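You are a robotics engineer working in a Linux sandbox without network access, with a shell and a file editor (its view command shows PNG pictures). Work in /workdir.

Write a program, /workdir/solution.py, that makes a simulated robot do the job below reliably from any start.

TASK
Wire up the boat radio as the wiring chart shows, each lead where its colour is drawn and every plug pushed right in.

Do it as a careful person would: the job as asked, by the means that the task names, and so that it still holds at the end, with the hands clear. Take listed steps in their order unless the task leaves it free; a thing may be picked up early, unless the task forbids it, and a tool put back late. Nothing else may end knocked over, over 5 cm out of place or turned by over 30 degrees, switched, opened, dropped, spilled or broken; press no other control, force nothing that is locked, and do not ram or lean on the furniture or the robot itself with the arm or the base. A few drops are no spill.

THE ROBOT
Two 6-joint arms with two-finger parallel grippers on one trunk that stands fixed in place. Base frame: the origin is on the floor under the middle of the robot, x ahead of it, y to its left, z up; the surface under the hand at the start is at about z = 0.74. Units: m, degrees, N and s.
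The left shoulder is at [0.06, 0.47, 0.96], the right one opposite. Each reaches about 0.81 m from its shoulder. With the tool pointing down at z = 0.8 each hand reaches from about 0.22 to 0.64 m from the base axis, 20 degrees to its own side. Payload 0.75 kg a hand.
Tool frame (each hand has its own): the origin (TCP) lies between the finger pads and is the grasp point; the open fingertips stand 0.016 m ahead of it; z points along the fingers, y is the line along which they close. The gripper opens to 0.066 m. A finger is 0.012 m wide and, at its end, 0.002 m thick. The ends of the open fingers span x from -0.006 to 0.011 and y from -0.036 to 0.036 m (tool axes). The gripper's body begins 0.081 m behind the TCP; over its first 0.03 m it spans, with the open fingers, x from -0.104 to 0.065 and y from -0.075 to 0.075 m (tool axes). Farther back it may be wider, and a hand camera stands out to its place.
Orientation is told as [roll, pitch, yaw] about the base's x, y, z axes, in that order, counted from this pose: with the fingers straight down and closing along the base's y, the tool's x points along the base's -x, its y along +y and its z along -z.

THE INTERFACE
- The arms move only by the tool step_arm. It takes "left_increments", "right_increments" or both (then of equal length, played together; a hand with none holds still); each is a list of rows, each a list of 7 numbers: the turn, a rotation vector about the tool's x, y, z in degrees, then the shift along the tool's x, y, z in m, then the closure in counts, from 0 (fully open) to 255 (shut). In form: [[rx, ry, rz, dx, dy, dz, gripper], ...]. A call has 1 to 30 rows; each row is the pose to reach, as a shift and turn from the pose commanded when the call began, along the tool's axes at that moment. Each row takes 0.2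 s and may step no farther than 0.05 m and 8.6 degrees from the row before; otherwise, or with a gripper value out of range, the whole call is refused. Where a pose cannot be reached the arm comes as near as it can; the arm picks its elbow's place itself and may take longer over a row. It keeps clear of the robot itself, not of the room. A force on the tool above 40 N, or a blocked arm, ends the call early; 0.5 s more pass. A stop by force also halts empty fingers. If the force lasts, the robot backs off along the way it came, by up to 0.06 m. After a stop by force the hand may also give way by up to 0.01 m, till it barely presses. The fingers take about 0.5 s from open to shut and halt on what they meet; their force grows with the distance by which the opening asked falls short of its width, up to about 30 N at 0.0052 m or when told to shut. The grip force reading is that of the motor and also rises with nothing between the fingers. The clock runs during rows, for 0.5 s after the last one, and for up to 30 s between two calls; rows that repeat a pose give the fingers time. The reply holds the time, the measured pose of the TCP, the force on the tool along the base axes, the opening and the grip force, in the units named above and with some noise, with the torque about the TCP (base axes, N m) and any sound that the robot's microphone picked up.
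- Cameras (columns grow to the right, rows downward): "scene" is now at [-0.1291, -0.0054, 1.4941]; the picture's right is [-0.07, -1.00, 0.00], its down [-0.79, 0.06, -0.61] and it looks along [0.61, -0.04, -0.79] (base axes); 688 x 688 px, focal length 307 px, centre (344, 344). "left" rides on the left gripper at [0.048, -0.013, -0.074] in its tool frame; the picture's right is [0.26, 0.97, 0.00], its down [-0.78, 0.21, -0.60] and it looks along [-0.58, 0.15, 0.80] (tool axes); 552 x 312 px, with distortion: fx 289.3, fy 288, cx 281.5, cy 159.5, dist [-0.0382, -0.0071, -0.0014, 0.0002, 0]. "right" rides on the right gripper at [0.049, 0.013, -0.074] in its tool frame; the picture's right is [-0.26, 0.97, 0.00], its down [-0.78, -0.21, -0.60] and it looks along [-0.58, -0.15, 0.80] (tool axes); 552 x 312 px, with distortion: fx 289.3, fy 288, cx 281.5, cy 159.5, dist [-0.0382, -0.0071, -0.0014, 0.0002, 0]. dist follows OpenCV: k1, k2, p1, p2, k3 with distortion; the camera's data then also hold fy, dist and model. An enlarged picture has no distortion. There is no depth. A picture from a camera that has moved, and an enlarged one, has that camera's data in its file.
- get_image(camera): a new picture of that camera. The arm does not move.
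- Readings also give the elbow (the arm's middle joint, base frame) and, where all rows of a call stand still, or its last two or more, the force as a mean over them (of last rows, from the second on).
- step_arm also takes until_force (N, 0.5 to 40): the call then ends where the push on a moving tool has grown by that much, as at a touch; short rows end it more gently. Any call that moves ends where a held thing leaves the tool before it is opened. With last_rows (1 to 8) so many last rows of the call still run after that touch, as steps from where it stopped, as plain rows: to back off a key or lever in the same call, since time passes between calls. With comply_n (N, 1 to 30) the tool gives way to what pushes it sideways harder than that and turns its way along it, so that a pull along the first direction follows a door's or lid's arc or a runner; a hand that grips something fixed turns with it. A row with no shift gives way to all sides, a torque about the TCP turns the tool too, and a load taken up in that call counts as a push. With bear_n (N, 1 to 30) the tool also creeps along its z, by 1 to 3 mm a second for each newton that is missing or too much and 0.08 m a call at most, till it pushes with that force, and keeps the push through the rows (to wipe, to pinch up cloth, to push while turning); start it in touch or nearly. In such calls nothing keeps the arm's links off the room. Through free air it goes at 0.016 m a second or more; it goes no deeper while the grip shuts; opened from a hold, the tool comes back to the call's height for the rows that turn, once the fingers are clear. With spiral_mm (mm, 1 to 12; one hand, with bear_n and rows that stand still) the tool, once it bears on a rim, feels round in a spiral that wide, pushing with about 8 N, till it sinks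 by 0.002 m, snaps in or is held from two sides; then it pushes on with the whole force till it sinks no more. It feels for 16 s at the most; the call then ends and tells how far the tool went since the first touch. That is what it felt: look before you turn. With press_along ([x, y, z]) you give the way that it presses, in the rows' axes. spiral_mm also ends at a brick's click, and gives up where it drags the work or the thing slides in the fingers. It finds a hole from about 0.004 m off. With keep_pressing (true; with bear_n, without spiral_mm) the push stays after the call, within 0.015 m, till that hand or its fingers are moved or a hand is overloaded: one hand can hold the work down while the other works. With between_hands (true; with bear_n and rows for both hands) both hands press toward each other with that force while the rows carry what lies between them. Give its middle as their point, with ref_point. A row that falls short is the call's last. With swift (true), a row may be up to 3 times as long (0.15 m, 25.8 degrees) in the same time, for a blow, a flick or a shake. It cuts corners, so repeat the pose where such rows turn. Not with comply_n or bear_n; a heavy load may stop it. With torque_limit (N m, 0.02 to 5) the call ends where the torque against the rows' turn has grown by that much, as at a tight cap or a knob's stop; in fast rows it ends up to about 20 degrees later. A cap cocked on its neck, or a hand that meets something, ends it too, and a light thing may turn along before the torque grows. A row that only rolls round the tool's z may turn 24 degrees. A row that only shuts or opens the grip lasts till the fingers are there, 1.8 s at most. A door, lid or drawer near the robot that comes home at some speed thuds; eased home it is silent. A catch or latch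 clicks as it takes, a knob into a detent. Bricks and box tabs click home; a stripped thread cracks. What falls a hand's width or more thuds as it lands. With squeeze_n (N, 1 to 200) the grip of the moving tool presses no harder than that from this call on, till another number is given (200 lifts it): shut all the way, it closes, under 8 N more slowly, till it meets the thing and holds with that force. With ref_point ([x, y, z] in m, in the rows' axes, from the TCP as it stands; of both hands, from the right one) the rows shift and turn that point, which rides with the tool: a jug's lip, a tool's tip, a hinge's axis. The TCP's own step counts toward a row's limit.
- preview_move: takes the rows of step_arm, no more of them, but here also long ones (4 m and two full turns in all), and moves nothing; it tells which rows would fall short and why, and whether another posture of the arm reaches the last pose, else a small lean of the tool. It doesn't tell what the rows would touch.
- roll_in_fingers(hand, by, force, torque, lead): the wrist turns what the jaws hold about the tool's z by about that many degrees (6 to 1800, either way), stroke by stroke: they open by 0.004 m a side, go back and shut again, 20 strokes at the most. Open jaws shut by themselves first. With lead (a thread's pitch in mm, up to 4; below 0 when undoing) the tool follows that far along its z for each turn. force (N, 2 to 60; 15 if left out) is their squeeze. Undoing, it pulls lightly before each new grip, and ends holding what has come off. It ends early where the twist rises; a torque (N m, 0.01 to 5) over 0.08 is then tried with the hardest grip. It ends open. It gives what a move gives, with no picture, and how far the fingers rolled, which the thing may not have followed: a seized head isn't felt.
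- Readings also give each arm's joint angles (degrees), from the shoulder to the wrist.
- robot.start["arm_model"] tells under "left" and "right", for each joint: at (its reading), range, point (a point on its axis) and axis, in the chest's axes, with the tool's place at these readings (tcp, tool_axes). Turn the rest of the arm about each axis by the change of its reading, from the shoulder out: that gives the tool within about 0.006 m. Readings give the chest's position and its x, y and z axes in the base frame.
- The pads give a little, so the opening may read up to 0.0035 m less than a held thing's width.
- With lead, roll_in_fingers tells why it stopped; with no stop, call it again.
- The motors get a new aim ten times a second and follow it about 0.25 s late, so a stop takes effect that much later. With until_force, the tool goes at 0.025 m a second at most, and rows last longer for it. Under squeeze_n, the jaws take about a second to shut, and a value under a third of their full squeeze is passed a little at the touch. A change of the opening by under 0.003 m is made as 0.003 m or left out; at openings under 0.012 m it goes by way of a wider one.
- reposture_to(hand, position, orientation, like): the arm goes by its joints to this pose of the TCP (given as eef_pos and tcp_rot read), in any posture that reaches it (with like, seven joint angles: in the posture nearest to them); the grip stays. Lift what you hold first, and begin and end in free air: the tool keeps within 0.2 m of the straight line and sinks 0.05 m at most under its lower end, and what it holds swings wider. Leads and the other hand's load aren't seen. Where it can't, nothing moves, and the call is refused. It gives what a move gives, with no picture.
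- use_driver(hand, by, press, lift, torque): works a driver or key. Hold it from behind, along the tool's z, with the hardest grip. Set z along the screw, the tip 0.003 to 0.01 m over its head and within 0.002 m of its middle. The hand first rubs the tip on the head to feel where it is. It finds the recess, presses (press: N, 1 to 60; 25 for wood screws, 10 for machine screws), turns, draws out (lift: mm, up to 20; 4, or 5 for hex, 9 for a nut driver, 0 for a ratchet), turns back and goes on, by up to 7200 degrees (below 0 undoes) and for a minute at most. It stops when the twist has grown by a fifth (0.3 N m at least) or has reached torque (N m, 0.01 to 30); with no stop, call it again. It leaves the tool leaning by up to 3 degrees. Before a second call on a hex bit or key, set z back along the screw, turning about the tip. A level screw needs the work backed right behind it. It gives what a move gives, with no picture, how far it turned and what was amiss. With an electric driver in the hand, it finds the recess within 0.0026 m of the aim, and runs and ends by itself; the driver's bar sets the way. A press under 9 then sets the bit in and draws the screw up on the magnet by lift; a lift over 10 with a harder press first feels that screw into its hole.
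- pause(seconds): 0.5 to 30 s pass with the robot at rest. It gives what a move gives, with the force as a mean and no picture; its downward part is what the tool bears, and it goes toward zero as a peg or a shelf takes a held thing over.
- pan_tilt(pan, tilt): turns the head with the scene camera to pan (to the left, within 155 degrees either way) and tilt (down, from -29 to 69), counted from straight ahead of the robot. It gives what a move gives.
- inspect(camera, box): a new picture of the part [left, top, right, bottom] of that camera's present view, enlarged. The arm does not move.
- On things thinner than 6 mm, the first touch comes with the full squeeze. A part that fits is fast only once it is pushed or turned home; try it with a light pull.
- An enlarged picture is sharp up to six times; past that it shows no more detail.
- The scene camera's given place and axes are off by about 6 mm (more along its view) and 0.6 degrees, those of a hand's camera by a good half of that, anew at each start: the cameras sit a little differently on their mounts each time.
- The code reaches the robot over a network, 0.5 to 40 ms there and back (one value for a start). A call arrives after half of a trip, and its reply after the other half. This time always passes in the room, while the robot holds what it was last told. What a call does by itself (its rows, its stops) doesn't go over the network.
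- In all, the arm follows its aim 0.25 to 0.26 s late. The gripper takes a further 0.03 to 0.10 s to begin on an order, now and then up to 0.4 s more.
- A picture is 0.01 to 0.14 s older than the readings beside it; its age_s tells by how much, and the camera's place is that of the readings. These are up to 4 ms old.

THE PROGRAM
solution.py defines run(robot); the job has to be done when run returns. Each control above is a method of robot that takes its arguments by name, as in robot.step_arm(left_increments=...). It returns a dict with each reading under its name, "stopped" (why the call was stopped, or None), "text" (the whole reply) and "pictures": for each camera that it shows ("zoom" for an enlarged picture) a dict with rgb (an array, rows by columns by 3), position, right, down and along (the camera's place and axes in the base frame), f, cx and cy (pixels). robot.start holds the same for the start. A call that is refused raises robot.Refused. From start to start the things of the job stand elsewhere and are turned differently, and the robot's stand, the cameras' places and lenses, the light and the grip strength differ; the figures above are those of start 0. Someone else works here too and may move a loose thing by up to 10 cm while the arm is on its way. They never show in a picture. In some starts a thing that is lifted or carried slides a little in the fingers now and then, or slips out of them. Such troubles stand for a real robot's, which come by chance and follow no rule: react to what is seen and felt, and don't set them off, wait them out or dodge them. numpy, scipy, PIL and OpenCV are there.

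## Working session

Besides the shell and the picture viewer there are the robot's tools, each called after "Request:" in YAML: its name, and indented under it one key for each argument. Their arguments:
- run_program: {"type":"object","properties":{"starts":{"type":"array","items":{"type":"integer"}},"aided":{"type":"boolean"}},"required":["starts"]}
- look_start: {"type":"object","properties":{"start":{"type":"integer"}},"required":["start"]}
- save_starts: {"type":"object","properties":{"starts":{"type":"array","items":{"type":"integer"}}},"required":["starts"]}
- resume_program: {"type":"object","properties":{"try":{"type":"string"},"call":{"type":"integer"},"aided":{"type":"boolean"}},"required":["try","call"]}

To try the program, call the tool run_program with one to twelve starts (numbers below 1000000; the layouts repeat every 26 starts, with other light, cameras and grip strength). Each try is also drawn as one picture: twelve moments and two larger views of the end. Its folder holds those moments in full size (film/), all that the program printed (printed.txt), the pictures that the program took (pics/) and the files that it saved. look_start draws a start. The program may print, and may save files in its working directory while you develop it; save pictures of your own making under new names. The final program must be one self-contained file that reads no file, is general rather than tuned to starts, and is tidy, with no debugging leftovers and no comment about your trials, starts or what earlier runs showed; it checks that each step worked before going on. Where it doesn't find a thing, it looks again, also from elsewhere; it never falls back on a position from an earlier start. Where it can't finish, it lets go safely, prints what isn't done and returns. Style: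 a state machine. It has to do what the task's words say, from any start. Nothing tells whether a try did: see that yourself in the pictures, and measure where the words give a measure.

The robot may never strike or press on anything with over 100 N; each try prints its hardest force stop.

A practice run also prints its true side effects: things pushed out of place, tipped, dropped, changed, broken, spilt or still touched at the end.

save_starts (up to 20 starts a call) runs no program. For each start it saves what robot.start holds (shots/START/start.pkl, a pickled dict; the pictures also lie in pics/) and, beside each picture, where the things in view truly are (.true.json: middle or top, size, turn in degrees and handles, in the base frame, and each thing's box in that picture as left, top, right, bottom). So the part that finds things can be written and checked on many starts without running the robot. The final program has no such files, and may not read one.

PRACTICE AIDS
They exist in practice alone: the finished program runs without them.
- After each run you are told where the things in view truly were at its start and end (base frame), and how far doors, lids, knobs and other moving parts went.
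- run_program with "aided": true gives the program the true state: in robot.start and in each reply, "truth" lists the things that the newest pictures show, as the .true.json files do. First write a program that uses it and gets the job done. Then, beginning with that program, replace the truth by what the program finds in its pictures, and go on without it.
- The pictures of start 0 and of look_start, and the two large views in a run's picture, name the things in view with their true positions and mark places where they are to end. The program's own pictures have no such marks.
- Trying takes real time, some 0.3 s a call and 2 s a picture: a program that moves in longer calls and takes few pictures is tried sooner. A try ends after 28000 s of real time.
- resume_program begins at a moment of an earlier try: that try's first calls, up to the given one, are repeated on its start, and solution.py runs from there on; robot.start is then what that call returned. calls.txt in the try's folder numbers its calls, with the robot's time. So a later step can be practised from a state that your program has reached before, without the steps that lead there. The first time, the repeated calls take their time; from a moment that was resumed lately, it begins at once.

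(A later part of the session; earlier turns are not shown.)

```bash
cd /workdir; ls; wc -l src/*; cat mk.sh; cat src/a_base.py src/b_arm.py
```

```text
blobs
br.sh
dv.py
ev.py
exp.py
lib.py
maps.py
mk.sh
mont.py
mp.py
old
pics
runs
shots
solution.py
src
start0
t1.py
t10.py
t11.py
t12.py
t13.py
t14.py
t15.py
t16.py
t17.py
t18.py
t2.py
t3.py
t4.py
t5.py
t6.py
t7.py
t8.py
t9.py
v
  141 src/a_base.py
  295 src/b_arm.py
  187 src/c_panel.py
  161 src/d_plug.py
  116 src/dev.py
  144 src/e_table.py
   46 src/f_chart.py
  280 src/g_plan.py
  348 src/h_job.py
 1718 total
#!/bin/bash
cd /workdir; cat src/[a-c]_*.py $(ls src/[d-z]_*.py 2>/dev/null) > lib.py; cat src/dev.py >> lib.py; cat lib.py ${1:-exp.py} > solution.py; python3 -c "import ast;ast.parse(open('solution.py').read())"
"""Wires the boat radio: reads the chart, then plugs in the five leads one plug at a time.

Lengths are in metres and angles in degrees unless a name says otherwise. A plug's frame has its
origin in the middle of the plug's body and its x along the pin.
"""
import itertools
from collections import Counter
from dataclasses import dataclass, replace

import cv2
import numpy as np
from scipy.ndimage import map_coordinates, median_filter
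from scipy.optimize import least_squares
from scipy.spatial.transform import Rotation

TABLE_Z = 0.74
SOCKET_Z = TABLE_Z + 0.04
SOCKETS = 10
SIDES = {"left": 1.0, "right": -1.0}
DOWN = np.diag([-1.0, 1.0, -1.0])
UP = np.array([0.0, 0.0, 1.0])
OPEN_WIDTH = 0.0665
MOUNT_DOUBT = np.array([0.0025, 0.0025, 0.005, 0.35, 0.35, 0.35])


# ---------------------------------------------------------------- geometry

def turn(vector):
    """Rotation matrix of a rotation vector in degrees."""
    return cv2.Rodrigues(np.radians(np.asarray(vector, float)))[0]


def turn_of(matrix):
    """Rotation vector, in degrees, of a rotation matrix."""
    return Rotation.from_matrix(matrix).as_rotvec(degrees=True)


def heading(yaw):
    return turn([0, 0, yaw])


def yaw_of(axes):
    return float(np.degrees(np.arctan2(axes[1, 0], axes[0, 0])))


def wrap(angle):
    return (angle + 180.0) % 360.0 - 180.0


def hand_axes(yaw, pitch, roll=0.0):
    """Tool axes for fingers that lean forward by pitch, rolled about the level direction yaw."""
    return heading(yaw) @ turn([roll, 0, 0]) @ turn([0, -pitch, 0]) @ DOWN


class Pose:
    """A place p and axes R (as columns)."""

    def __init__(self, p, R):
        self.p, self.R = np.asarray(p, float), np.asarray(R, float)

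    def __matmul__(self, other):
        return Pose(self.p + self.R @ other.p, self.R @ other.R)

    def inverse(self):
        return Pose(-self.R.T @ self.p, self.R.T)

    def apply(self, points):
        return np.asarray(points, float) @ self.R.T + self.p

    def local(self, points):
        return (np.asarray(points, float) - self.p) @ self.R

    def shifted(self, shift):
        return Pose(self.p + shift, self.R)

    def ahead(self, x, y=0.0, z=0.0):
        return Pose(self.apply([x, y, z]), self.R)

    def rolled(self, angle):
        return Pose(self.p, self.R @ turn([angle, 0, 0]))

    def nudged(self, change):
        """Moved by change[:3] and turned by change[3:], both along its own axes."""
        return self @ Pose(change[:3], turn(change[3:]))


class View:
    """A picture with its camera; `given` is the camera's pose as read, `pose` as corrected."""

    def __init__(self, picture):
        self.rgb = np.ascontiguousarray(picture["rgb"], dtype=np.uint8)
        axes = np.array([picture["right"], picture["down"], picture["along"]], float).T
        self.given = self.pose = Pose(picture["position"], Rotation.from_matrix(axes).as_matrix())
        self.focal = np.array([picture["f"], picture.get("fy", picture["f"])], float)
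        self.centre = np.array([picture["cx"], picture["cy"]], float) - 0.5
        self.dist = np.array(picture.get("dist", np.zeros(5)), float)

    def project(self, points, pose=None):
        local = (pose or self.pose).local(points)
        flat = local[..., :2] / np.maximum(local[..., 2:], 1e-3)
        if self.dist.any():
            k1, k2, p1, p2 = self.dist[:4]
            x, y = flat[..., 0], flat[..., 1]
            r2 = np.minimum(x * x + y * y, 2.0)
            gain = 1 + k1 * r2 + k2 * r2 * r2
            flat = np.stack([x * gain + 2 * p1 * x * y + p2 * (r2 + 2 * x * x),
                             y * gain + p1 * (r2 + 2 * y * y) + 2 * p2 * x * y], -1)
        return self.centre + self.focal * flat

    def holds(self, pixels, margin=1):
        height, width = self.rgb.shape[:2]
        return ((pixels >= margin) & (pixels <= np.array([width, height]) - 1 - margin)).all(-1)

    def sample(self, grid):
        """The colours at a 2-D grid of points, and which of the points are in the picture."""
        pixels = self.project(grid).astype(np.float32)
        return cv2.remap(self.rgb, pixels, None, cv2.INTER_LINEAR), self.holds(pixels)


def mosaic(views, grid):
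    """Several pictures laid on one grid of points, each point from the picture it is deepest in."""
    image = np.zeros(grid.shape, np.uint8)
    best = np.zeros(grid.shape[:2], np.float32)
    for view in views:
        colours, seen = view.sample(grid)
        pixels = view.project(grid)
        inside = np.minimum(pixels, np.array(view.rgb.shape[1::-1]) - pixels).min(-1) * seen
        image[inside > best] = colours[inside > best]
        best = np.maximum(best, inside)
    return image, best > 0


def meet_plane(origin, directions, point, normal):
    reach = ((point - origin) @ normal) / (directions @ normal)
    return origin + directions * reach[..., None]


class Trouble(Exception):
    """A step did not work; the message says which."""


# ---------------------------------------------------------------- arms

class Arm:
    """One arm, steered in joint space so that friction and the joints' zero errors are made up for.

    `q` holds the true joint angles: the readings plus `offset`, which the calibration finds.
    """

    JOINTS = [0, 1, 3, 4, 5, 6]
    STIFFNESS = np.array([75.0, 265.0, 250.0, 70.0, 150.0, 20.0])   # N m per radian
    FRICTION = np.array([0.18, 0.85, 0.55, 0.32, 0.32, 0.35])       # lag of a moving joint

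    FINGER_EDGES = np.array([[[0.0120, 0.0440, -0.003], [0.0080, 0.0352, 0.0168]],     # of an open finger
                             [[0.0090, 0.0335, 0.0163], [-0.0018, 0.0334, 0.0167]],
                             [[-0.0018, 0.0334, 0.0167], [-0.0053, 0.0340, 0.0028]]])

    def __init__(self, robot, side):
        self.robot, self.side, self.sign = robot, side, SIDES[side]
        model = robot.start["arm_model"][side]
        chest = np.array(robot.start["chest position"])
        self.zero = np.array(model["at"])[self.JOINTS]
        self.limits = np.array(model["range"])[self.JOINTS]
        self.points = np.array(model["point"])[self.JOINTS] + chest
        axes = np.array(model["axis"])[self.JOINTS]
        self.axes = axes / np.linalg.norm(axes, axis=1, keepdims=True)
        self.rest = Pose(np.array(model["tcp"]) + chest,
                         Rotation.from_matrix(np.array(model["tool_axes"]).T).as_matrix())
        self.links = np.linalg.norm(np.diff(self.points[[1, 2, 4]], axis=0), axis=1)
        self.offset = np.zeros(6)
        self.mount_error = self.finger_error = np.zeros(6)
        self.closure = 0
        self.lag = np.stack([np.zeros(6), self.FRICTION], 1)        # per joint: sag, friction
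        self.lag_cov = np.tile(np.diag([0.3, 0.12]) ** 2, (6, 1, 1))
        self.read(robot.start)
        self.aim = self.reading.copy()
        self.mount = self.forward(self.reading).inverse() @ View(robot.start["pictures"][side]).given

    # ------------------------------------------------ kinematics

    def forward(self, q, jacobian=False):
        R, shift, axes, points = np.eye(3), np.zeros(3), [], []
        for axis, point, angle in zip(self.axes, self.points, np.radians(q - self.zero)):
            axes.append(R @ axis)
            points.append(R @ point + shift)
            R = R @ cv2.Rodrigues(axis * angle)[0]
            shift = points[-1] - R @ point
        tool = Pose(shift, R) @ self.rest
        if not jacobian:
            return tool
        axes = np.array(axes)
        return tool, np.vstack([np.cross(axes, tool.p - np.array(points)).T, axes.T])

    def inverse(self, pose, seed):
        """Joint angles near seed for a tool pose, or None."""
        q = np.array(seed, float)
        for _ in range(50):
            tool, J = self.forward(q, True)
            miss = np.r_[pose.p - tool.p, cv2.Rodrigues(pose.R @ tool.R.T)[0].ravel()]
            if np.abs(miss).max() < 2e-5:
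                return q
            step = np.degrees(np.linalg.solve(J.T @ J + 1e-6 * np.eye(6), J.T @ miss))
            q += step * min(1.0, 25.0 / np.abs(step).max())
        return None

    def to_wrist(self, pose):
        return pose.p - np.linalg.norm(self.rest.p - self.points[4]) * pose.R[:, 2] - self.points[1]

    def stretch(self, pose):
        """The share of the arm's full length that a tool pose takes."""
        return np.linalg.norm(self.to_wrist(pose)) / self.links.sum()

    def posture(self, pose):
        """The joint angles for a tool pose with the elbow up and the wrist bent down, or None."""
        if not 0.27 < self.stretch(pose) < 0.98:
            return None
        upper, fore = self.links
        out = self.to_wrist(pose)
        span = np.linalg.norm(out)

        def slope(v):
            return np.degrees(np.arctan2(v[2], np.hypot(v[0], v[1])))

        def signed(a, b, axis):
            a, b = a - axis * (a @ axis), b - axis * (b @ axis)
            return np.degrees(np.arctan2(np.cross(a, b) @ axis, a @ b))

        rest_upper, rest_fore = self.points[2] - self.points[1], self.points[4] - self.points[2]
        level = np.cross(self.axes[1], UP)
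        rest_rise = [np.degrees(np.arctan2(v[2], v @ level)) for v in (rest_upper, rest_fore)]
        rise = slope(out) + np.degrees(np.arccos((upper ** 2 + span ** 2 - fore ** 2) / (2 * upper * span)))
        fall = slope(out) - np.degrees(np.arccos((fore ** 2 + span ** 2 - upper ** 2) / (2 * fore * span)))
        q = self.zero.copy()
        q[0] += signed(level, out, self.axes[0])
        q[1] += rest_rise[0] - rise
        q[2] += rest_rise[1] - fall - (rest_rise[0] - rise)
        for joint, column in ((3, 2), (4, 2), (5, 0)):
            tool, J = self.forward(q, True)
            q[joint] = wrap(q[joint] + signed(tool.R[:, column], pose.R[:, column], J[3:, joint]))
        q = self.inverse(pose, q)
        if q is None:
            return None
        q[3:] = wrap(q[3:] if wrap(q[4]) > 0 else q[3:] * [1, -1, 1] + [180, 0, 180])
        return q if (q > self.limits[:, 0] + 6).all() and (q < self.limits[:, 1] - 6).all() and q[4] > 8 else None

    @staticmethod
    def awkwardness(q):
        """Grows as the wrist comes straight or the forearm and the hand are rolled far."""
        if q is None or q[4] < 12 or abs(q[3]) > 125:
            return np.inf
        return max(0.0, 20 - q[4]) / 6 + max(0.0, abs(q[3]) - 80) / 30 + max(0.0, abs(q[5]) - 135) / 20

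    # ------------------------------------------------ readings

    def read(self, reply):
        side = self.side
        place = np.array(reply[side + "_eef_pos"])
        axes = Rotation.from_euler("xyz", reply[side + "_tcp_rot"], degrees=True).as_matrix() @ DOWN
        coarse = np.array(reply[side + "_joint angles"])[self.JOINTS]
        self.reading = self.refine(coarse, Pose(place, axes), 0.06)
        self.width = float(reply[side + "_gripper_width"])
        self.force = np.array(reply.get(side + "_mean force", reply[side + "_contact_force"]), float)

    def refine(self, coarse, pose, angle_noise):
        """Joint readings are rounded; the tool's pose tells the rest."""
        tool, J = self.forward(coarse, True)
        system = np.vstack([np.radians(J[:3]) / 1e-4, J[3:] / angle_noise, np.eye(6) / 0.06])
        miss = np.r_[(pose.p - tool.p) / 1e-4, turn_of(pose.R @ tool.R.T) / angle_noise, np.zeros(6)]
        return coarse + np.linalg.lstsq(system, miss, rcond=None)[0]

    @property
    def q(self):
        return self.reading + self.offset

    @property
    def tool(self):
        return self.forward(self.q)

    def camera_at(self, reading, offset=None, mount_error=None):
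        offset = self.offset if offset is None else offset
        mount_error = self.mount_error if mount_error is None else mount_error
        return (self.forward(reading + offset) @ self.mount).nudged(mount_error)

    def look(self, box=None):
        """A picture from the hand's camera, with the camera's and the tool's true poses."""
        if box is None:
            view = View(self.robot.get_image(camera=self.side)["pictures"][self.side])
        else:
            view = View(self.robot.inspect(camera=self.side, box=box)["pictures"]["zoom"])
        view.reading = self.reading = self.refine(self.reading, view.given @ self.mount.inverse(), 0.03)
        view.pose, view.tool = self.camera_at(view.reading), self.tool
        return view

    def find_fingers(self, views):
        """Finds where the camera sits on the hand from the outline of the open, black fingers."""
        bright = np.zeros(views[0].rgb.shape[:2], bool)
        for view in views:
            level = cv2.GaussianBlur(view.rgb.max(-1).astype(np.float32), (0, 0), 0.7)
            bright |= level > (np.median(level[:90, 150:400]) + np.percentile(level, 20)) / 2
        parts = cv2.connectedComponents(bright.astype(np.uint8))[1]
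        beyond = (parts == np.bincount(parts[:40].ravel(), minlength=2)[1:].argmax() + 1).astype(np.uint8)
        gap = cv2.distanceTransform(beyond, cv2.DIST_L2, 5) - cv2.distanceTransform(1 - beyond, cv2.DIST_L2, 5)
        gap = cv2.GaussianBlur(gap - 0.5 * np.sign(gap), (0, 0), 0.8).astype(float)
        part = np.linspace(0.12, 0.88, 7)[:, None, None]
        points = (self.FINGER_EDGES[:, 0] * (1 - part) + self.FINGER_EDGES[:, 1] * part).reshape(-1, 3)
        points = np.vstack([points, points * [1, -1, 1]])

        def misses(x):
            pixels = views[0].project(points, self.mount.nudged(x * MOUNT_DOUBT))
            return map_coordinates(gap, pixels.T[::-1], order=1, mode="nearest")

        x = np.zeros(6)
        for softness in (4.0, 1.0):
            x = least_squares(lambda y: np.r_[misses(y), 0.5 * y], x, loss="soft_l1", f_scale=softness).x
        if np.mean(np.abs(misses(x)) < 1.0) < 0.8 or np.abs(x).max() > 5:
            return False
        self.mount_error = self.finger_error = x * MOUNT_DOUBT
        return True

    def finger_misses(self, mount_error):
        """By what angles, in radians, a camera error puts the fingertips off where they were seen."""
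        tips = np.vstack([self.FINGER_EDGES[1], self.FINGER_EDGES[1] * [1, -1, 1]])
        seen, guessed = (self.mount.nudged(error).local(tips) for error in (self.finger_error, mount_error))
        return (seen[:, :2] / seen[:, 2:] - guessed[:, :2] / guessed[:, 2:]).ravel()

    # ------------------------------------------------ motion

    def send(self, aims):
        """Plays motor aims (joint angles as read), one a row; returns the last reply."""
        for first in range(0, len(aims), 30):
            origin = self.forward(self.aim).inverse()
            steps = [origin @ self.forward(aim) for aim in aims[first:first + 30]]
            rows = [[*map(float, turn_of(s.R)), *map(float, s.p), int(self.closure)] for s in steps]
            reply = self.robot.step_arm(**{self.side + "_increments": rows})
            self.read(reply)
            if "out of reach" in reply["text"]:
                reply["stopped"] = reply["stopped"] or "a pose is out of reach"
            if reply["stopped"]:
                self.aim = self.reading.copy()
                self.lag[:, 0] = 0.0
                self.lag_cov[:, 0, 0] += 1.0
                break
            self.aim = np.array(aims[first:first + 30][-1])
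        return reply

    def spaced(self, aims):
        """The same way with rows put in wherever a step would be too long."""
        result, before = [], self.aim
        for aim in aims:
            step = self.forward(before).inverse() @ self.forward(aim)
            count = int(max(np.linalg.norm(step.p) / 0.04, np.linalg.norm(turn_of(step.R)) / 7.0)) + 1
            result += [before + (aim - before) * (i + 1) / count for i in range(count)]
            before = aim
        return result

    def line(self, goal, speed, easing):
        """Joint angles along a straight way of the tool point to goal, easing off over so many rows at both ends."""
        start = self.q
        a, b = self.forward(start), self.forward(goal)
        work = max(np.linalg.norm(b.p - a.p) / speed, np.linalg.norm(turn_of(a.R.T @ b.R)) / 6.0,
                   np.abs(goal - start).max() / 9.0)
        pace = np.convolve(np.r_[0.5, np.ones(max(0, int(np.ceil(work - 1.4)))), 0.6, 0.25, 0.06], np.ones(easing))
        way = []
        for part in np.cumsum(pace) / pace.sum():
            q = start + (goal - start) * part
            for _ in range(3):
                tool, J = self.forward(q, True)
                A = J[:3, :3]
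                q[:3] += np.degrees(np.linalg.solve(A.T @ A + 1e-4 * np.eye(3),
                                                    A.T @ (a.p + (b.p - a.p) * part - tool.p)))
            way.append(q)
        return way

    def follow(self, way, push=None):
        """Goes along true joint angles; each joint's aim leads by its lag, and by what push needs."""
        sag, friction = self.lag.T
        lead = np.clip(self.aim - self.reading - sag, -friction, friction) * 0.6
        anchor, sense, aims = self.q, np.zeros(6), []
        for i, q in enumerate(way):
            ahead = way[min(i + 1, len(way) - 1)] if i else way[min(2, len(way) - 1)]
            moving = np.abs(ahead - anchor) > 0.05
            sense = np.where(moving, np.sign(ahead - anchor), sense)
            anchor = np.where(np.abs(q - anchor) > 0.05, q, anchor)
            aim = q - self.offset + sag + np.where(sense != 0, sense * friction, lead)
            if push is not None:
                aim = aim + np.degrees(self.forward(q, True)[1][:3].T @ push[i] / self.STIFFNESS)
            aims.append(aim)
        before = self.reading
        reply = self.send(self.spaced(aims))
        if not reply["stopped"] and push is None:
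            self.learn(np.where((self.reading - before) * sense > 0.1, sense, 0.0), sense)
        return reply

    def learn(self, moved, asked):
        """Kalman update of each joint's sag and friction from how far it rests behind its aim."""
        self.lag_cov += np.diag([0.06, 0.015]) ** 2
        for j, behind in enumerate(self.aim - self.reading):
            H = np.array([1.0, asked[j]])
            surprise = behind - H @ self.lag[j]
            if (moved[j] or surprise * asked[j] > 0) and abs(surprise) < 2.0:
                gain = self.lag_cov[j] @ H / (H @ self.lag_cov[j] @ H + 0.1 ** 2)
                self.lag[j] += gain * surprise
                self.lag_cov[j] -= np.outer(gain, H @ self.lag_cov[j])
        self.lag[:, 1] = np.clip(self.lag[:, 1], 0.4 * self.FRICTION, 2.0 * self.FRICTION)

    def move(self, pose, speed=0.035, within=None, easing=1):
        """Takes the tool straight to a pose; with `within`, it goes on until it is that near."""
        goal = self.posture(pose)
        if goal is None:
            raise Trouble(f"the {self.side} arm cannot reach {pose.p.round(3)}")
        for _ in range(4):
            reply = self.follow(self.line(goal, speed, easing))
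            if reply["stopped"]:
                raise Trouble(f"the {self.side} arm was stopped: {reply['stopped']}")
            if within is None or np.linalg.norm(self.tool.p - pose.p) < within:
                break

    def press(self, poses, pushes):
        """Aims at one pose after the other, each a short way on, while pushing with a force for each."""
        way = [self.q]
        for pose in poses:
            q = self.inverse(pose, way[-1])
            way.append(way[-1] if q is None or np.abs(q - way[-1]).max() > 30 else q)
        return self.follow(way[1:], push=np.asarray(pushes))

    def ask_jaws(self, opening):
        """The jaws go to this width with the next move; a width of 0 shuts them."""
        self.closure = int(round(255 * np.clip(1 - opening / OPEN_WIDTH, 0, 1)))

    def set_jaws(self, opening):
        """Lets the arm come to rest, then moves the jaws alone."""
        rest = self.reading + self.lag[:, 0]
        if np.abs(self.aim - rest).max() > 2.0:
            self.send(self.spaced([self.aim + (rest - self.aim) * part for part in (0.25, 0.5, 0.75, 1.0)]))
        self.ask_jaws(opening)
        return self.send(self.spaced([rest]) + [rest] * 2)
```

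```bash
cd /workdir; cat src/c_panel.py src/d_plug.py
```

```text
# ---------------------------------------------------------------- the devices' fronts

def plane_grid(frame, along, up, step):
    """Points of a vertical plane, laid out as the robot sees them: columns run toward its right."""
    ys, zs = np.meshgrid(np.arange(along[1], along[0], -step), np.arange(up[1], up[0], -step))
    return frame.apply(np.stack([np.zeros_like(ys), ys, zs], -1))


def disc(outer, inner=0.0):
    size = int(np.ceil(outer))
    radius = np.hypot(*np.mgrid[-size:size + 1, -size:size + 1])
    kernel = ((radius <= outer) & (radius >= inner)).astype(np.float32)
    return kernel / kernel.sum()


def peak_offset(scores, x, y):
    """Where a peak lies between the samples."""
    def vertex(a, b, c):
        return 0.5 * (a - c) / min(a - 2 * b + c, -1e-9)
    return np.array([x + vertex(*scores[y, x - 1:x + 2]), y + vertex(*scores[y - 1:y + 2, x])])


def detail(image):
    """Print and rings with shading and colour cast taken out."""
    grey = np.sqrt(cv2.cvtColor(image, cv2.COLOR_RGB2GRAY).astype(np.float32) + 5)
    return cv2.GaussianBlur(grey, (0, 0), 1.5) - cv2.GaussianBlur(grey, (0, 0), 6)


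def find_rings(views, frame, depth):
    """Rays of the scene camera to dark holes in even, grey rings, best first."""
    step = 0.00075
    grid = plane_grid(frame, (-0.62, 0.55), (-depth, depth), step)
    image, seen = mosaic(views, grid)
    grey = cv2.cvtColor(image, cv2.COLOR_RGB2GRAY).astype(np.float32)
    band = disc(0.0078 / step, 0.0048 / step)
    ring = cv2.filter2D(grey, -1, band)
    spread = np.sqrt(np.maximum(cv2.filter2D(grey * grey, -1, band) - ring * ring, 0))
    hole = cv2.filter2D(grey, -1, disc(0.0024 / step))
    inner = cv2.erode(seen.astype(np.uint8), np.ones((25, 25)), borderValue=0)
    score = (ring - hole - 1.5 * spread) / (ring + 20) * inner
    peaks = np.argwhere((score == cv2.dilate(score, np.ones((21, 21)))) & (score > 0.15))
    peaks = sorted(peaks, key=lambda yx: -score[tuple(yx)])[:30]
    contrast = cv2.filter2D(grey, -1, disc(0.0065 / step, 0.0035 / step)) - cv2.filter2D(grey, -1, disc(0.0032 / step))
    points = []
    for y, x in peaks:
        dy, dx = np.unravel_index(contrast[y - 2:y + 3, x - 2:x + 3].argmax(), (5, 5))
        u, v = peak_offset(contrast, x + dx - 2, y + dy - 2)
        points.append(grid[0, 0] - step * (u * frame.R[:, 1] + v * UP))
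    return np.array(points).reshape(-1, 3) - views[0].pose.p


def find_socket_row(views, frame, depth):
    """The row's frame (x into the sockets, y to the left) and the sockets' places, left to right."""
    origin = views[0].pose.p
    spots = meet_plane(origin, find_rings(views, frame, depth), SOCKET_Z * UP, UP)
    row = []
    for a, b in itertools.combinations(spots, 2):
        along = (b - a) / np.linalg.norm(b - a)
        if abs(along[1]) > 0.85 and np.linalg.norm(b - a) > 0.2:
            near = spots[np.abs((spots - a) @ np.cross(UP, along)) < 0.004]
            row = near if len(near) > len(row) else row
    if len(row) < SOCKETS:
        raise Trouble(f"only {len(row)} sockets are in sight")
    row = row[:SOCKETS]
    slope, x = np.polyfit(row[:, 1], row[:, 0], 1)
    return Pose([x, 0, SOCKET_Z], heading(-np.degrees(np.arctan(slope)))), row[np.argsort(-row[:, 1])]


class Panel:
    """The fronts of the devices as the scene camera saw them, used as a calibration target.

    The print on the fronts is found again in the hands' pictures. One fit to all those sightings
    gives the joints' zero errors, the errors of the three cameras and the true place of the row.
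    """

    STEP = 0.0005
    PRIOR = np.r_[0.004, 0.004, 0.008, 0.5, 0.5, 0.5, 0.05, 5.0,
                  np.tile(np.r_[0.7, 0.7, 0.9, 2.5, 2.5, 2.5, MOUNT_DOUBT], 2)]

    def __init__(self, views, frame, sockets, arms):
        self.arms, self.eye, self.seen_frame = arms, views[0].given, frame
        along = frame.local(sockets)[:, 1]
        grid = plane_grid(frame, (along.min() - 0.07, along.max() + 0.07), (-0.04, 0.09), self.STEP)
        self.detail = detail(mosaic(views, grid)[0])
        self.rays, self.socket_rays = self.eye.local(grid), self.eye.local(sockets)
        self.marks = self.choose_marks(frame.local(grid), along)
        self.sightings = []
        self.adopt(np.r_[np.zeros(14), arms["left"].mount_error, np.zeros(6), arms["right"].mount_error])

    def choose_marks(self, local, along):
        """Pixels of the rings and of well-defined bits of print above them."""
        beside = np.abs(local[0, :, 1][:, None] - along)
        level = int(np.abs(local[:, 0, 2]).argmin())
        marks = [(int(u), level, 24, 24) for u in beside.argmin(0)]
        height = local[:, 0, 2][:, None]
        allowed = (beside.min(1) < 0.022) & (height > 0.017) & (height < 0.072)
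        corners = cv2.goodFeaturesToTrack(self.detail, 70, 0.06, 26, mask=allowed.astype(np.uint8), blockSize=21)
        return marks + [(int(u), int(v), 20, 14) for u, v in corners[:, 0]]

    def geometry(self, errors):
        frame = Pose(self.seen_frame.p + [errors[6], 0, 0], heading(errors[7]) @ self.seen_frame.R)
        return self.eye.nudged(errors[:6]), frame

    def place(self, rays, errors):
        eye, frame = self.geometry(errors)
        return meet_plane(eye.p, rays @ eye.R.T, frame.p, frame.R[:, 0])

    def arm_errors(self, errors, side):
        first = 8 if side == "left" else 20
        return errors[first:first + 6], errors[first + 6:first + 12]

    def adopt(self, errors):
        self.errors = errors
        self.frame = self.geometry(errors)[1]
        self.sockets = self.place(self.socket_rays, errors)
        self.grid = self.place(self.rays, errors)
        for side, arm in self.arms.items():
            arm.offset, arm.mount_error = self.arm_errors(errors, side)

    def match(self, view, reach, quality, together=False):
        """Marks found within `reach` of where they should be: their indices and their pixels."""
        reach = int(reach / self.STEP)
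        image, seen = view.sample(self.grid)
        seen &= np.linalg.norm(self.grid - view.pose.p, axis=-1) < 0.36
        flat = np.pad(detail(image) * cv2.erode(seen.astype(np.uint8), np.ones((9, 9))), reach + 30)
        scores = {}
        for i, (u, v, w, h) in enumerate(self.marks):
            if seen[v, u]:
                window = flat[v + 30 - h:v + 31 + h + 2 * reach, u + 30 - w:u + 31 + w + 2 * reach]
                scores[i] = cv2.matchTemplate(window, self.detail[v - h:v + h + 1, u - w:u + w + 1],
                                              cv2.TM_CCOEFF_NORMED)
        if together and scores:
            votes = sum(np.clip(cv2.dilate(s, np.ones((21, 21))) - 0.55, 0, None) ** 2 for s in scores.values())
            y, x = np.unravel_index(cv2.GaussianBlur(votes, (0, 0), 4).argmax(), votes.shape)
            rows, columns = np.indices(votes.shape)
            scores = {i: s * (np.hypot(rows - y, columns - x) < 20) for i, s in scores.items()}
        found, points = [], []
        for i, score in scores.items():
            _, best, _, (x, y) = cv2.minMaxLoc(score)
            if best > quality and 0 < x < 2 * reach and 0 < y < 2 * reach:
                u, v = (self.marks[i][:2] + peak_offset(score, x, y) - reach).astype(np.float32)
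                found.append(i)
                points.append([cv2.getRectSubPix(self.grid[..., k].astype(np.float32), (1, 1), (u, v))[0, 0]
                               for k in range(3)])
        return found, view.project(np.array(points).reshape(-1, 3))

    def mark_rays(self, indices):
        return np.array([self.rays[self.marks[i][1], self.marks[i][0]] for i in indices])

    def locate(self, view, reach):
        """Corrects a hand's view by the print that it shows; returns the marks found and their pixels."""
        start = view.pose
        for step, (search, quality) in enumerate(((reach, 0.68), (0.005, 0.8), (0.003, 0.84))):
            found, pixels = self.match(view, search, quality, together=step == 0 and reach > 0.008)
            if not found:
                view.pose = start
                break
            points = self.place(self.mark_rays(found), self.errors)
            trust = np.repeat([reach / 2, reach * 80], 3)
            fit = least_squares(lambda x: np.r_[(view.project(points, start.nudged(x * trust)) - pixels).ravel(), 0.5 * x],
                                np.zeros(6), loss="soft_l1", f_scale=1.0 if step == 0 else 0.5, max_nfev=25)
            view.pose = start.nudged(fit.x * trust)
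            good = np.linalg.norm(view.project(points) - pixels, axis=1) < 1.2
            found, pixels = [i for i, ok in zip(found, good) if ok], pixels[good]
        return found, pixels

    def add(self, arm, view, reach):
        """Takes a hand's picture into the calibration; tells whether it showed enough."""
        found, pixels = self.locate(view, reach)
        if len(found) < 4:
            return False
        self.sightings.append((arm, view, self.mark_rays(found), pixels))
        fit = least_squares(self.misfit, self.errors / self.PRIOR, loss="soft_l1", f_scale=2.0, max_nfev=12)
        self.adopt(fit.x * self.PRIOR)
        return True

    def misses(self, errors):
        return [view.project(self.place(rays, errors), arm.camera_at(view.reading, *self.arm_errors(errors, arm.side)))
                - pixels for arm, view, rays, pixels in self.sightings]

    def misfit(self, scaled):
        errors = scaled * self.PRIOR
        heights = (self.place(self.socket_rays, errors)[:, 2] - SOCKET_Z) / 0.0005
        fingers = [arm.finger_misses(self.arm_errors(errors, side)[1]) / 0.003 for side, arm in self.arms.items()]
        return np.concatenate([miss.ravel() / 1.2 for miss in self.misses(errors)] + fingers + [heights, scaled])




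# ---------------------------------------------------------------- a plug in a picture

PLUG_HALF = np.array([0.015, 0.008, 0.008])
PLUG_ROUNDING = 0.0025
PIN_LENGTH = 0.010
PIN_TIP = PLUG_HALF[0] + PIN_LENGTH
HUES = {"red": (358, 19), "yellow": (54, 16), "green": (128, 42), "blue": (225, 30)}       # middle and half width
RIM_MIRROR = {"red": 2e-4, "green": 2e-4, "blue": 2e-4, "yellow": 1e-4, "white": 0.5e-4}   # rim that mirrors the table


def hoop(x, radius):
    angle = np.linspace(0, 2 * np.pi, 24, endpoint=False)
    return np.stack([np.full(24, x), radius * np.cos(angle), radius * np.sin(angle)], 1)


def rounded_box(half, rounding):
    height = np.linspace(-1, 1, 240)
    angle = np.arange(240) * np.pi * (3 - np.sqrt(5))
    ball = np.stack([np.sqrt(1 - height ** 2) * np.cos(angle), np.sqrt(1 - height ** 2) * np.sin(angle), height], 1)
    return ball * rounding + np.sign(ball) * (half - rounding)


BODY = rounded_box(PLUG_HALF, PLUG_ROUNDING)
SLEEVE = np.vstack([hoop(-PLUG_HALF[0], 0.005), hoop(-0.025, 0.003)])


def outline(view, plug):
    """Points of the plug (in its own frame) that lie on its outline, with their outward normals."""
    parts = [(shape, view.project(plug.apply(shape)).astype(np.float32)) for shape in (BODY, SLEEVE)]
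    points, normals = [], []
    for (shape, pixels), (_, other), count in zip(parts, parts[::-1], (72, 30)):
        hull = cv2.convexHull(pixels, returnPoints=False)[:, 0]
        hull = np.r_[hull, hull[0]]
        sides = np.diff(pixels[hull], axis=0)
        length = np.r_[0, np.cumsum(np.linalg.norm(sides, axis=1))]
        at = (np.arange(count) + 0.5) * length[-1] / count
        point = np.stack([np.interp(at, length, shape[hull, k]) for k in range(3)], 1)
        side = sides[np.searchsorted(length, at) - 1]
        cover = cv2.convexHull(other)
        free = np.array([cv2.pointPolygonTest(cover, tuple(map(float, pixel)), True) < -length[-1] / 100
                         for pixel in view.project(plug.apply(point))])
        free &= point[:, 0] > SLEEVE[:, 0].min() + 0.001
        points.append(point[free])
        normals.append((side[:, ::-1] * [1, -1] / np.linalg.norm(side, axis=1, keepdims=True))[free])
    return np.vstack(points), np.vstack(normals)


def not_hidden(hold, camera):
    """A test for which points of a held plug the camera sees past the nearer finger (all in tool axes)."""
    def shown(points):
        points = hold.apply(points)
        hidden = np.zeros(len(points), bool)
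        for y in np.sign(camera[1]) * PLUG_HALF[1] * np.array([0.97, 1.3]):
            part = np.clip((y - points[:, 1]) / (camera[1] - points[:, 1]), 0, 1)
            x, _, z = (points + (camera - points) * part[:, None]).T
            hidden |= (z < 0.018) & (x > -0.008) & (x < 0.0135 + 0.1 * np.maximum(0, -z))
        return ~hidden
    return shown


def chroma(rgb):
    """Hue and saturation as two numbers that shading does not change."""
    rgb = np.asarray(rgb, np.float32)
    share = rgb / (rgb.sum(-1, keepdims=True) + 12)
    return np.stack([(share[..., 0] - share[..., 1]) * 0.707, (share[..., 0] + share[..., 1] - 2 * share[..., 2]) * 0.408], -1)


def own_shades(view, plug, colour):
    """The palest and the deepest shade of its colour that the plug's top and rear show, or None."""
    top = [[x, y, 0.008] for x in np.linspace(-0.012, 0.012, 9) for y in np.linspace(-0.005, 0.005, 5)]
    rear = [[-0.014, y, z] for z in np.linspace(-0.005, 0.005, 5) for y in np.linspace(-0.005, 0.005, 5)]
    pixels = view.sample(plug.apply([top + rear]))[0].astype(np.float32)
    hue, saturation, value = cv2.cvtColor(pixels, cv2.COLOR_RGB2HSV)[0].T
    if colour == "white":
        own = (saturation < 0.36) & (value > 100)
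    else:
        own = (np.abs(wrap(hue - HUES[colour][0])) < HUES[colour][1]) & (saturation > 0.22) & (value > 35)
    if own.mean() < 0.2:
        return None
    ranked = pixels[0, own][np.argsort(saturation[own])]
    return np.array([np.median(part, axis=0) for part in np.array_split(ranked, 3)[::2]])


def edge_scores(view, pixels, normals, steps, shades):
    """How much each step along each normal looks like the rim of a thing of those shades."""
    stride = steps[1] - steps[0]
    span = np.r_[steps[0] - stride * np.arange(4, 0, -1), steps, steps[-1] + stride * np.arange(1, 5)]
    places = (pixels[:, None] + normals[:, None] * span[:, None]).astype(np.float32)
    profile = cv2.remap(view.rgb, places, None, cv2.INTER_LINEAR).astype(np.float32)
    count = len(steps)
    inner, outer = (np.mean([profile[:, k:k + count] for k in ks], axis=0) for ks in ((1, 2, 3), (5, 6, 7)))
    slope = np.linalg.norm(np.sqrt(profile[:, 3:3 + count]) - np.sqrt(profile[:, 5:5 + count]), axis=-1)
    pale, deep = chroma(shades)

    def likeness(rgb):
        apart = chroma(rgb) - pale
        part = np.clip(apart @ (deep - pale) / (np.sum((deep - pale) ** 2) + 1e-6), 0, 1)
        apart = np.linalg.norm(apart - part[..., None] * (deep - pale), axis=-1) / 0.09
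        return np.clip(rgb.sum(-1) / (0.3 * shades.sum(1).min()), 0, 1) ** 2 / (1 + apart ** 4)

    score = likeness(inner) * (1.25 - likeness(outer)) * np.tanh(slope / 1.2) / 1.25
    return score * view.holds(places[:, 4:-4]), slope


def common_shift(score, normals, blur):
    """For each outline point, the step along its normal under the best shift of the whole outline."""
    count = score.shape[1] // 2
    spread = cv2.GaussianBlur(score, (0, 1), blur, sigmaY=1e-3)
    shifts = np.mgrid[-count:count + 1, -count:count + 1].reshape(2, -1).T
    shifts = shifts[np.linalg.norm(shifts, axis=1) <= count]
    steps = np.round(shifts @ normals.T).astype(int) + count
    return steps[spread[np.arange(len(score)), steps].sum(1).argmax()]


def fit_plug(view, colour, guess, doubt, reach, shown=None):
    """The plug's pose that best fits its outline, and the share of the outline that was found.

    `doubt` is how far the guess may be off along and about the plug's axes, `reach` how far from the
    guessed outline to look, and `shown` tells which points of the plug the fingers do not hide.
    """
    doubt = np.asarray(doubt, float)
    scale = view.focal[0] / np.linalg.norm(guess.p - view.pose.p)
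    stride = max(0.6, 0.0002 * scale)
    x, share = np.zeros(6), 0.0
    for stage, search in enumerate((reach, max(reach / 2, 0.002), 0.002, 0.0015, 0.001)):
        plug = guess.nudged(x * doubt)
        points, normals = outline(view, plug)
        if shown is not None:
            points, normals = points[shown(points)], normals[shown(points)]
        pixels = view.project(plug.apply(points))
        count = int(max(search * scale / stride, 4))
        steps = np.arange(-count, count + 1) * stride
        shades = own_shades(view, plug, colour)
        if shades is None:
            return guess, 0.0
        score, slope = edge_scores(view, pixels, normals, steps, shades)
        crest = np.zeros(score.shape, bool)
        crest[:, 1:-1] = (slope[:, 1:-1] >= slope[:, :-2]) & (slope[:, 1:-1] > slope[:, 2:])
        score = cv2.dilate(score, np.ones((1, 3))) * crest
        rows = np.arange(len(score))
        expected = common_shift(score, normals, 0.0008 * scale / stride) if stage == 0 else count
        near = 1 / (1 + ((np.arange(len(steps)) - np.c_[expected]) * stride / (0.002 * scale)) ** 2)
        best = np.clip((score * near).argmax(1), 1, len(steps) - 2)
        before, here, after = (slope[rows, best + k] for k in (-1, 0, 1))
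        offset = steps[best] + stride * np.clip(0.5 * (before - after) / np.minimum(before - 2 * here + after, -1e-6), -1, 1)
        weight = score[rows, best] * (score[rows, best] > 0.08)
        rim = (pixels * normals).sum(1) + offset + RIM_MIRROR[colour] * scale
        noise = (0.0006 if stage < 2 else 0.0003) * scale

        def misses(y):
            return ((view.project(guess.nudged(y * doubt).apply(points)) * normals).sum(1) - rim) / noise

        for tolerance in (reach * scale / noise if stage == 0 else 2.0, 2.0, 1.0, 1.0):
            miss = misses(x)
            J = np.stack([(misses(x + step) - miss) / 0.01 for step in 0.01 * np.eye(6)], 1)
            W = weight / (1 + (miss / tolerance) ** 2)
            x = x - np.linalg.solve(J.T @ (J * W[:, None]) + np.eye(6), J.T @ (W * miss) + x)
        share = float(np.mean((weight > 0) & (np.abs(misses(x)) * noise < max(0.0006 * scale, 1.0))))
    return guess.nudged(x * doubt), share
```

```bash
cd /workdir; cat src/e_table.py src/f_chart.py
```

```text
# ---------------------------------------------------------------- the leads on the table

COLOURS = ("yellow", "red", "green", "white", "blue")
PLUG_Z = TABLE_Z + PLUG_HALF[2]
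CORD_LENGTH = 0.38
WOOD = np.array([170.0, 120.0, 70.0])
SWATCHES = (("yellow", (255, 208, 45)), ("yellow", (200, 150, 25)), ("yellow", (250, 220, 100)),
            ("red", (210, 50, 35)), ("red", (230, 85, 65)), ("green", (35, 148, 58)), ("green", (75, 150, 70)),
            ("blue", (45, 105, 215)), ("blue", (70, 110, 175)), ("white", (255, 250, 250)), ("white", (195, 175, 150)),
            (None, WOOD), (None, (215, 160, 100)), (None, (110, 70, 30)), (None, (90, 70, 50)), (None, (45, 45, 50)))


def classify(rgb, wood):
    """For each colour the index in COLOURS, or -1 for anything else; wood is the table's colour there."""
    def traits(colour):
        return np.concatenate([chroma(colour), 0.16 * np.log(np.sum(colour, -1, keepdims=True) + 20.0)], -1)
    seen = traits(np.asarray(rgb, np.float32) * (WOOD / np.maximum(wood, 10)).astype(np.float32))
    nearest = np.argmin([((seen - traits(swatch)) ** 2).sum(-1) for _, swatch in SWATCHES], axis=0)
    return np.array([COLOURS.index(name) if name else -1 for name, _ in SWATCHES])[nearest]


def cord_between(a, b):
    """Points along the likely course of a cord between two plugs."""
    ends = [plug.apply([SLEEVE[:, 0].min(), 0, 0]) for plug in (a, b)]
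    t = np.linspace(0, 1, 60)[:, None]
    for reach in np.arange(0.05, 0.26, 0.01):
        course = ((1 - t) ** 3 * ends[0] + 3 * (1 - t) ** 2 * t * (ends[0] - reach * a.R[:, 0])
                  + 3 * (1 - t) * t ** 2 * (ends[1] - reach * b.R[:, 0]) + t ** 3 * ends[1])
        if np.linalg.norm(np.diff(course, axis=0), axis=1).sum() > CORD_LENGTH:
            break
    return np.vstack([a.p, course, b.p])


class Table:
    """What the scene camera shows of the leads: a map from above, the loose plugs and the filled sockets."""

    STEP = 0.001

    def __init__(self, views, panel, wiring, seats):
        self.views, self.frame, self.eye = views, panel.frame, views[0].pose.p
        first, last = panel.frame.local(panel.sockets[[0, -1]])[:, 1]
        self.corner = np.array([-0.008, first + 0.21])
        xs, ys = np.meshgrid(np.arange(self.corner[0], -0.32, -self.STEP),
                             np.arange(self.corner[1], last - 0.17, -self.STEP), indexing="ij")
        self.grid = self.frame.apply(np.stack([xs, ys, np.full_like(xs, PLUG_Z - SOCKET_Z)], -1))
        image, seen = mosaic(views, self.grid)
        self.wood = median_filter(np.median(image[20:260], axis=0), (81, 1), mode="nearest")
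        self.labels = np.where(seen, classify(image, self.wood), -1)
        self.masks = {colour: cv2.morphologyEx((self.labels == k).astype(np.uint8), cv2.MORPH_OPEN, np.ones((3, 3))) > 0
                      for k, colour in enumerate(COLOURS)}
        self.gaps = {k: gap for k, seat in seats.items() if (gap := self.gap_at(seat, wiring[k])) is not None}
        self.stiff = np.reshape([seats[k].apply([[x, 0, 0] for x in (-0.035, -0.025, -0.015, 0)]) for k in self.gaps], (-1, 3))
        self.hanging = self.taken_by({wiring[k] for k in self.gaps}) & (xs > -0.12)
        self.loose = [(colour, plug) for colour in COLOURS
                      for plug in self.find_plugs(colour)[:2 - sum(wiring[k] == colour for k in self.gaps)]]

    def pixels(self, points):
        """Column and row of the map at which points of the room show."""
        flat = meet_plane(self.eye, np.asarray(points) - self.eye, PLUG_Z * UP, UP)
        return ((self.corner - self.frame.local(flat)[..., :2]) / self.STEP)[..., ::-1]

    def lookup(self, chart, points):
        u, v = np.moveaxis(np.round(self.pixels(points)).astype(int), -1, 0)
        return chart[np.clip(v, 0, chart.shape[0] - 1), np.clip(u, 0, chart.shape[1] - 1)]

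    def best_view(self, point):
        return min(self.views, key=lambda view: np.abs(view.project(point) - np.array(view.rgb.shape[1::-1]) / 2).max())

    def silhouette(self, plug, corner, shape):
        mask = np.zeros(shape, np.uint8)
        for part in (BODY, SLEEVE, np.vstack([hoop(-0.025, 0.0025), hoop(-0.034, 0.0025)])):
            hull = cv2.convexHull(np.round((self.pixels(plug.apply(part)) - corner) * 8).astype(np.int32))
            cv2.fillConvexPoly(mask, hull, 1, shift=3)
        return mask

    def find_plugs(self, colour):
        """The poses of the plugs of one colour that lie on the table, the surest first."""
        own = (self.labels == COLOURS.index(colour)).astype(np.float32)
        bare = (self.labels < 0).astype(np.float32)
        density = cv2.GaussianBlur(cv2.filter2D(own, -1, disc(9)), (0, 0), 2)
        peaks = np.argwhere((density == cv2.dilate(density, np.ones((15, 15)))) & (density > 0.45))
        own, bare = np.pad(own, 60), np.pad(bare, 60)
        found = []
        for v, u in sorted(peaks, key=lambda vu: -density[tuple(vu)])[:8]:
            guesses = []
            for yaw in range(0, 360, 12):
                inside = self.silhouette(Pose(self.grid[v, u], heading(yaw)), [u - 42, v - 42], (85, 85))
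                around = cv2.dilate(inside, disc(5).astype(bool).astype(np.uint8)) - cv2.dilate(inside, np.ones((3, 3)))
                window = np.s_[v + 8:v + 113, u + 8:u + 113]
                score = (cv2.matchTemplate(own[window] - bare[window], np.float32(inside / inside.sum()), cv2.TM_CCORR)
                         - cv2.matchTemplate(own[window], np.float32(around / around.sum()), cv2.TM_CCORR))
                _, best, _, (du, dv) = cv2.minMaxLoc(score)
                guesses.append((best, Pose(self.grid[v, u] - self.frame.R @ [dv - 10, du - 10, 0] * self.STEP, heading(yaw))))
            found.append(max(guesses, key=lambda guess: guess[0]))
        plugs = []
        for score, guess in sorted(found, key=lambda guess: -guess[0]):
            if score > 0.35 and all(np.linalg.norm(guess.p - other.p) > 0.015 for other in plugs):
                plug, share = fit_plug(self.best_view(guess.p), colour, guess, [0.002, 0.002, 0.0005, 2, 2, 6], 0.003)
                plug = plug if share > 0.5 else guess
                plugs.append(Pose([*plug.p[:2], PLUG_Z], heading(yaw_of(plug.R))))
        return plugs

    def gap_at(self, seat, colour):
        """How far a plug of this colour looks to be out of its seat at either end, or None if there is none."""
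        view = self.best_view(seat.p)
        face = seat.apply([[[PLUG_HALF[0], y, z] for y in (-0.002, 0, 0.002)] for z in (-0.002, 0, 0.002)])
        wood = self.wood[int(self.pixels(seat.p)[0])]
        if np.mean(classify(view.sample(face)[0], wood) == COLOURS.index(colour)) < 0.75:
            return None
        plug, _ = fit_plug(view, colour, seat, [0.003, 0.0005, 0.0004, 8, 1.5, 1.5], 0.005)
        home, out, seen = (view.project(pose.apply([[0.015, 0, 0.008], [-0.015, 0, 0]]))
                           for pose in (seat, seat.ahead(-0.001), plug))
        return max(0.001 * ((seen - home) * (out - home)).sum(1) / ((out - home) ** 2).sum(1), key=abs)

    def taken_by(self, colours):
        return sum((self.masks[colour] for colour in colours), np.zeros(self.labels.shape, int)) > 0

    def room(self, colour):
        """For each point of the map, how far it is from the leads of the other colours."""
        return cv2.distanceTransform(np.uint8(~self.taken_by(set(COLOURS) - {colour})), cv2.DIST_L2, 3) * self.STEP

    def lying_on(self, colour):
        """The colours of the leads that cross over this one and so cut it in two on the map."""
        count, parts, stats, _ = cv2.connectedComponentsWithStats((self.labels == COLOURS.index(colour)).astype(np.uint8))
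        beside = sum((cv2.distanceTransform((parts != k).astype(np.uint8), cv2.DIST_L2, 3) < 13).astype(int)
                     for k in range(1, count) if stats[k, cv2.CC_STAT_AREA] > 80)
        return {name for name, mask in self.masks.items() if name != colour and np.sum(mask & (beside > 1)) > 25}

    def obstruction(self, plug, along):
        """The share of the fingers' way, at this spot along a plug, that cords on the table or in the air take up."""
        low = [[along + x, side * y, z] for x in np.linspace(-0.012, 0.008, 11) for side in (-1, 1)
               for y in (0.010, 0.013, 0.016, 0.019) for z in (-0.005, 0.002, 0.010)]
        high = [[along + x, y, z] for x in np.linspace(-0.03, 0.01, 9) for y in np.linspace(-0.026, 0.026, 14) for z in (0.022, 0.032)]
        seated = (np.abs(plug.local(self.stiff)[:, :2] - [along - 0.012, 0]) < [0.028, 0.036]).all(1)
        beside = cv2.dilate(self.silhouette(plug, [0, 0], self.labels.shape), np.ones((5, 5))) == 0
        return float(np.mean(self.lookup(self.taken_by(COLOURS) & beside, plug.apply(low)))
                     + 1.5 * np.mean(self.lookup(self.hanging & beside, plug.apply(high))) + 0.12 * seated.sum())

    def cover(self, colour, plug):
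        """The share of a plug that other leads hide."""
        inside = cv2.erode(self.silhouette(plug, [0, 0], self.labels.shape), np.ones((3, 3))) > 0
        return float(np.sum(self.taken_by(set(COLOURS) - {colour}) & inside) / max(inside.sum(), 1))


# ---------------------------------------------------------------- the wiring chart

def ink_of(tint):
    """The colour of a stroke, given as shares of the paper's red, green and blue; None for black ink."""
    hue, saturation, _ = cv2.cvtColor(np.float32([[tint]]), cv2.COLOR_RGB2HSV)[0, 0]
    return min(HUES, key=lambda ink: abs(wrap(hue - HUES[ink][0]))) if saturation > 0.35 else None


def leads_across(line, darkness):
    """The leads that a line across the chart cuts, left to right; a white one is drawn as its two edges."""
    edges = np.flatnonzero(np.diff(np.r_[False, line.min(1) < darkness, False])).reshape(-1, 2)
    strokes = [(a, b, ink_of(line[(a + b - 1) // 2])) for a, b in edges if b - a < len(line) / 25]
    inked = [(a, b) for a, b, ink in strokes if ink]
    if not inked:
        return ()
    width = np.median([b - a for a, b in inked])
    leads, edge = [], None
    for a, b, ink in strokes:
        if ink:
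            leads.append(ink)
        elif edge is not None and 0.5 * width < b - edge < 1.6 * width:
            leads.append("white")
            a = None
        edge = None if ink else a
    return tuple(leads)


def read_chart(view):
    """The colour drawn at each socket, left to right, or None if the picture does not show it surely."""
    image = view.rgb.astype(np.float32)
    size = image.shape[1] // 25 | 1
    paper = cv2.blur(cv2.morphologyEx(image, cv2.MORPH_CLOSE, np.ones((1, size))), (3, 3))
    is_paper = (paper.min(-1) > 0.6 * np.percentile(image.min(-1), 97)) & (paper.min(-1) > 0.65 * paper.max(-1))
    tints = cv2.blur(np.where(is_paper[..., None], image / np.maximum(paper, 1), 1).astype(np.float32), (1, 3))
    votes = Counter()
    for slope in (-0.12, -0.06, 0.0, 0.06, 0.12):
        level = cv2.warpAffine(tints, np.float32([[1, 0, 0], [slope, 1, -slope * image.shape[1] / 2]]),
                               image.shape[1::-1], borderValue=(1, 1, 1))
        readings = (leads_across(line, darkness) for line in level[::2] for darkness in (0.72, 0.8, 0.87))
        votes.update(leads for leads in readings if sorted(leads) == sorted(COLOURS * 2))
    for leads, count in votes.most_common(1):
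        if count >= 8 and count > 0.8 * sum(votes.values()):
            return leads
    return None
```

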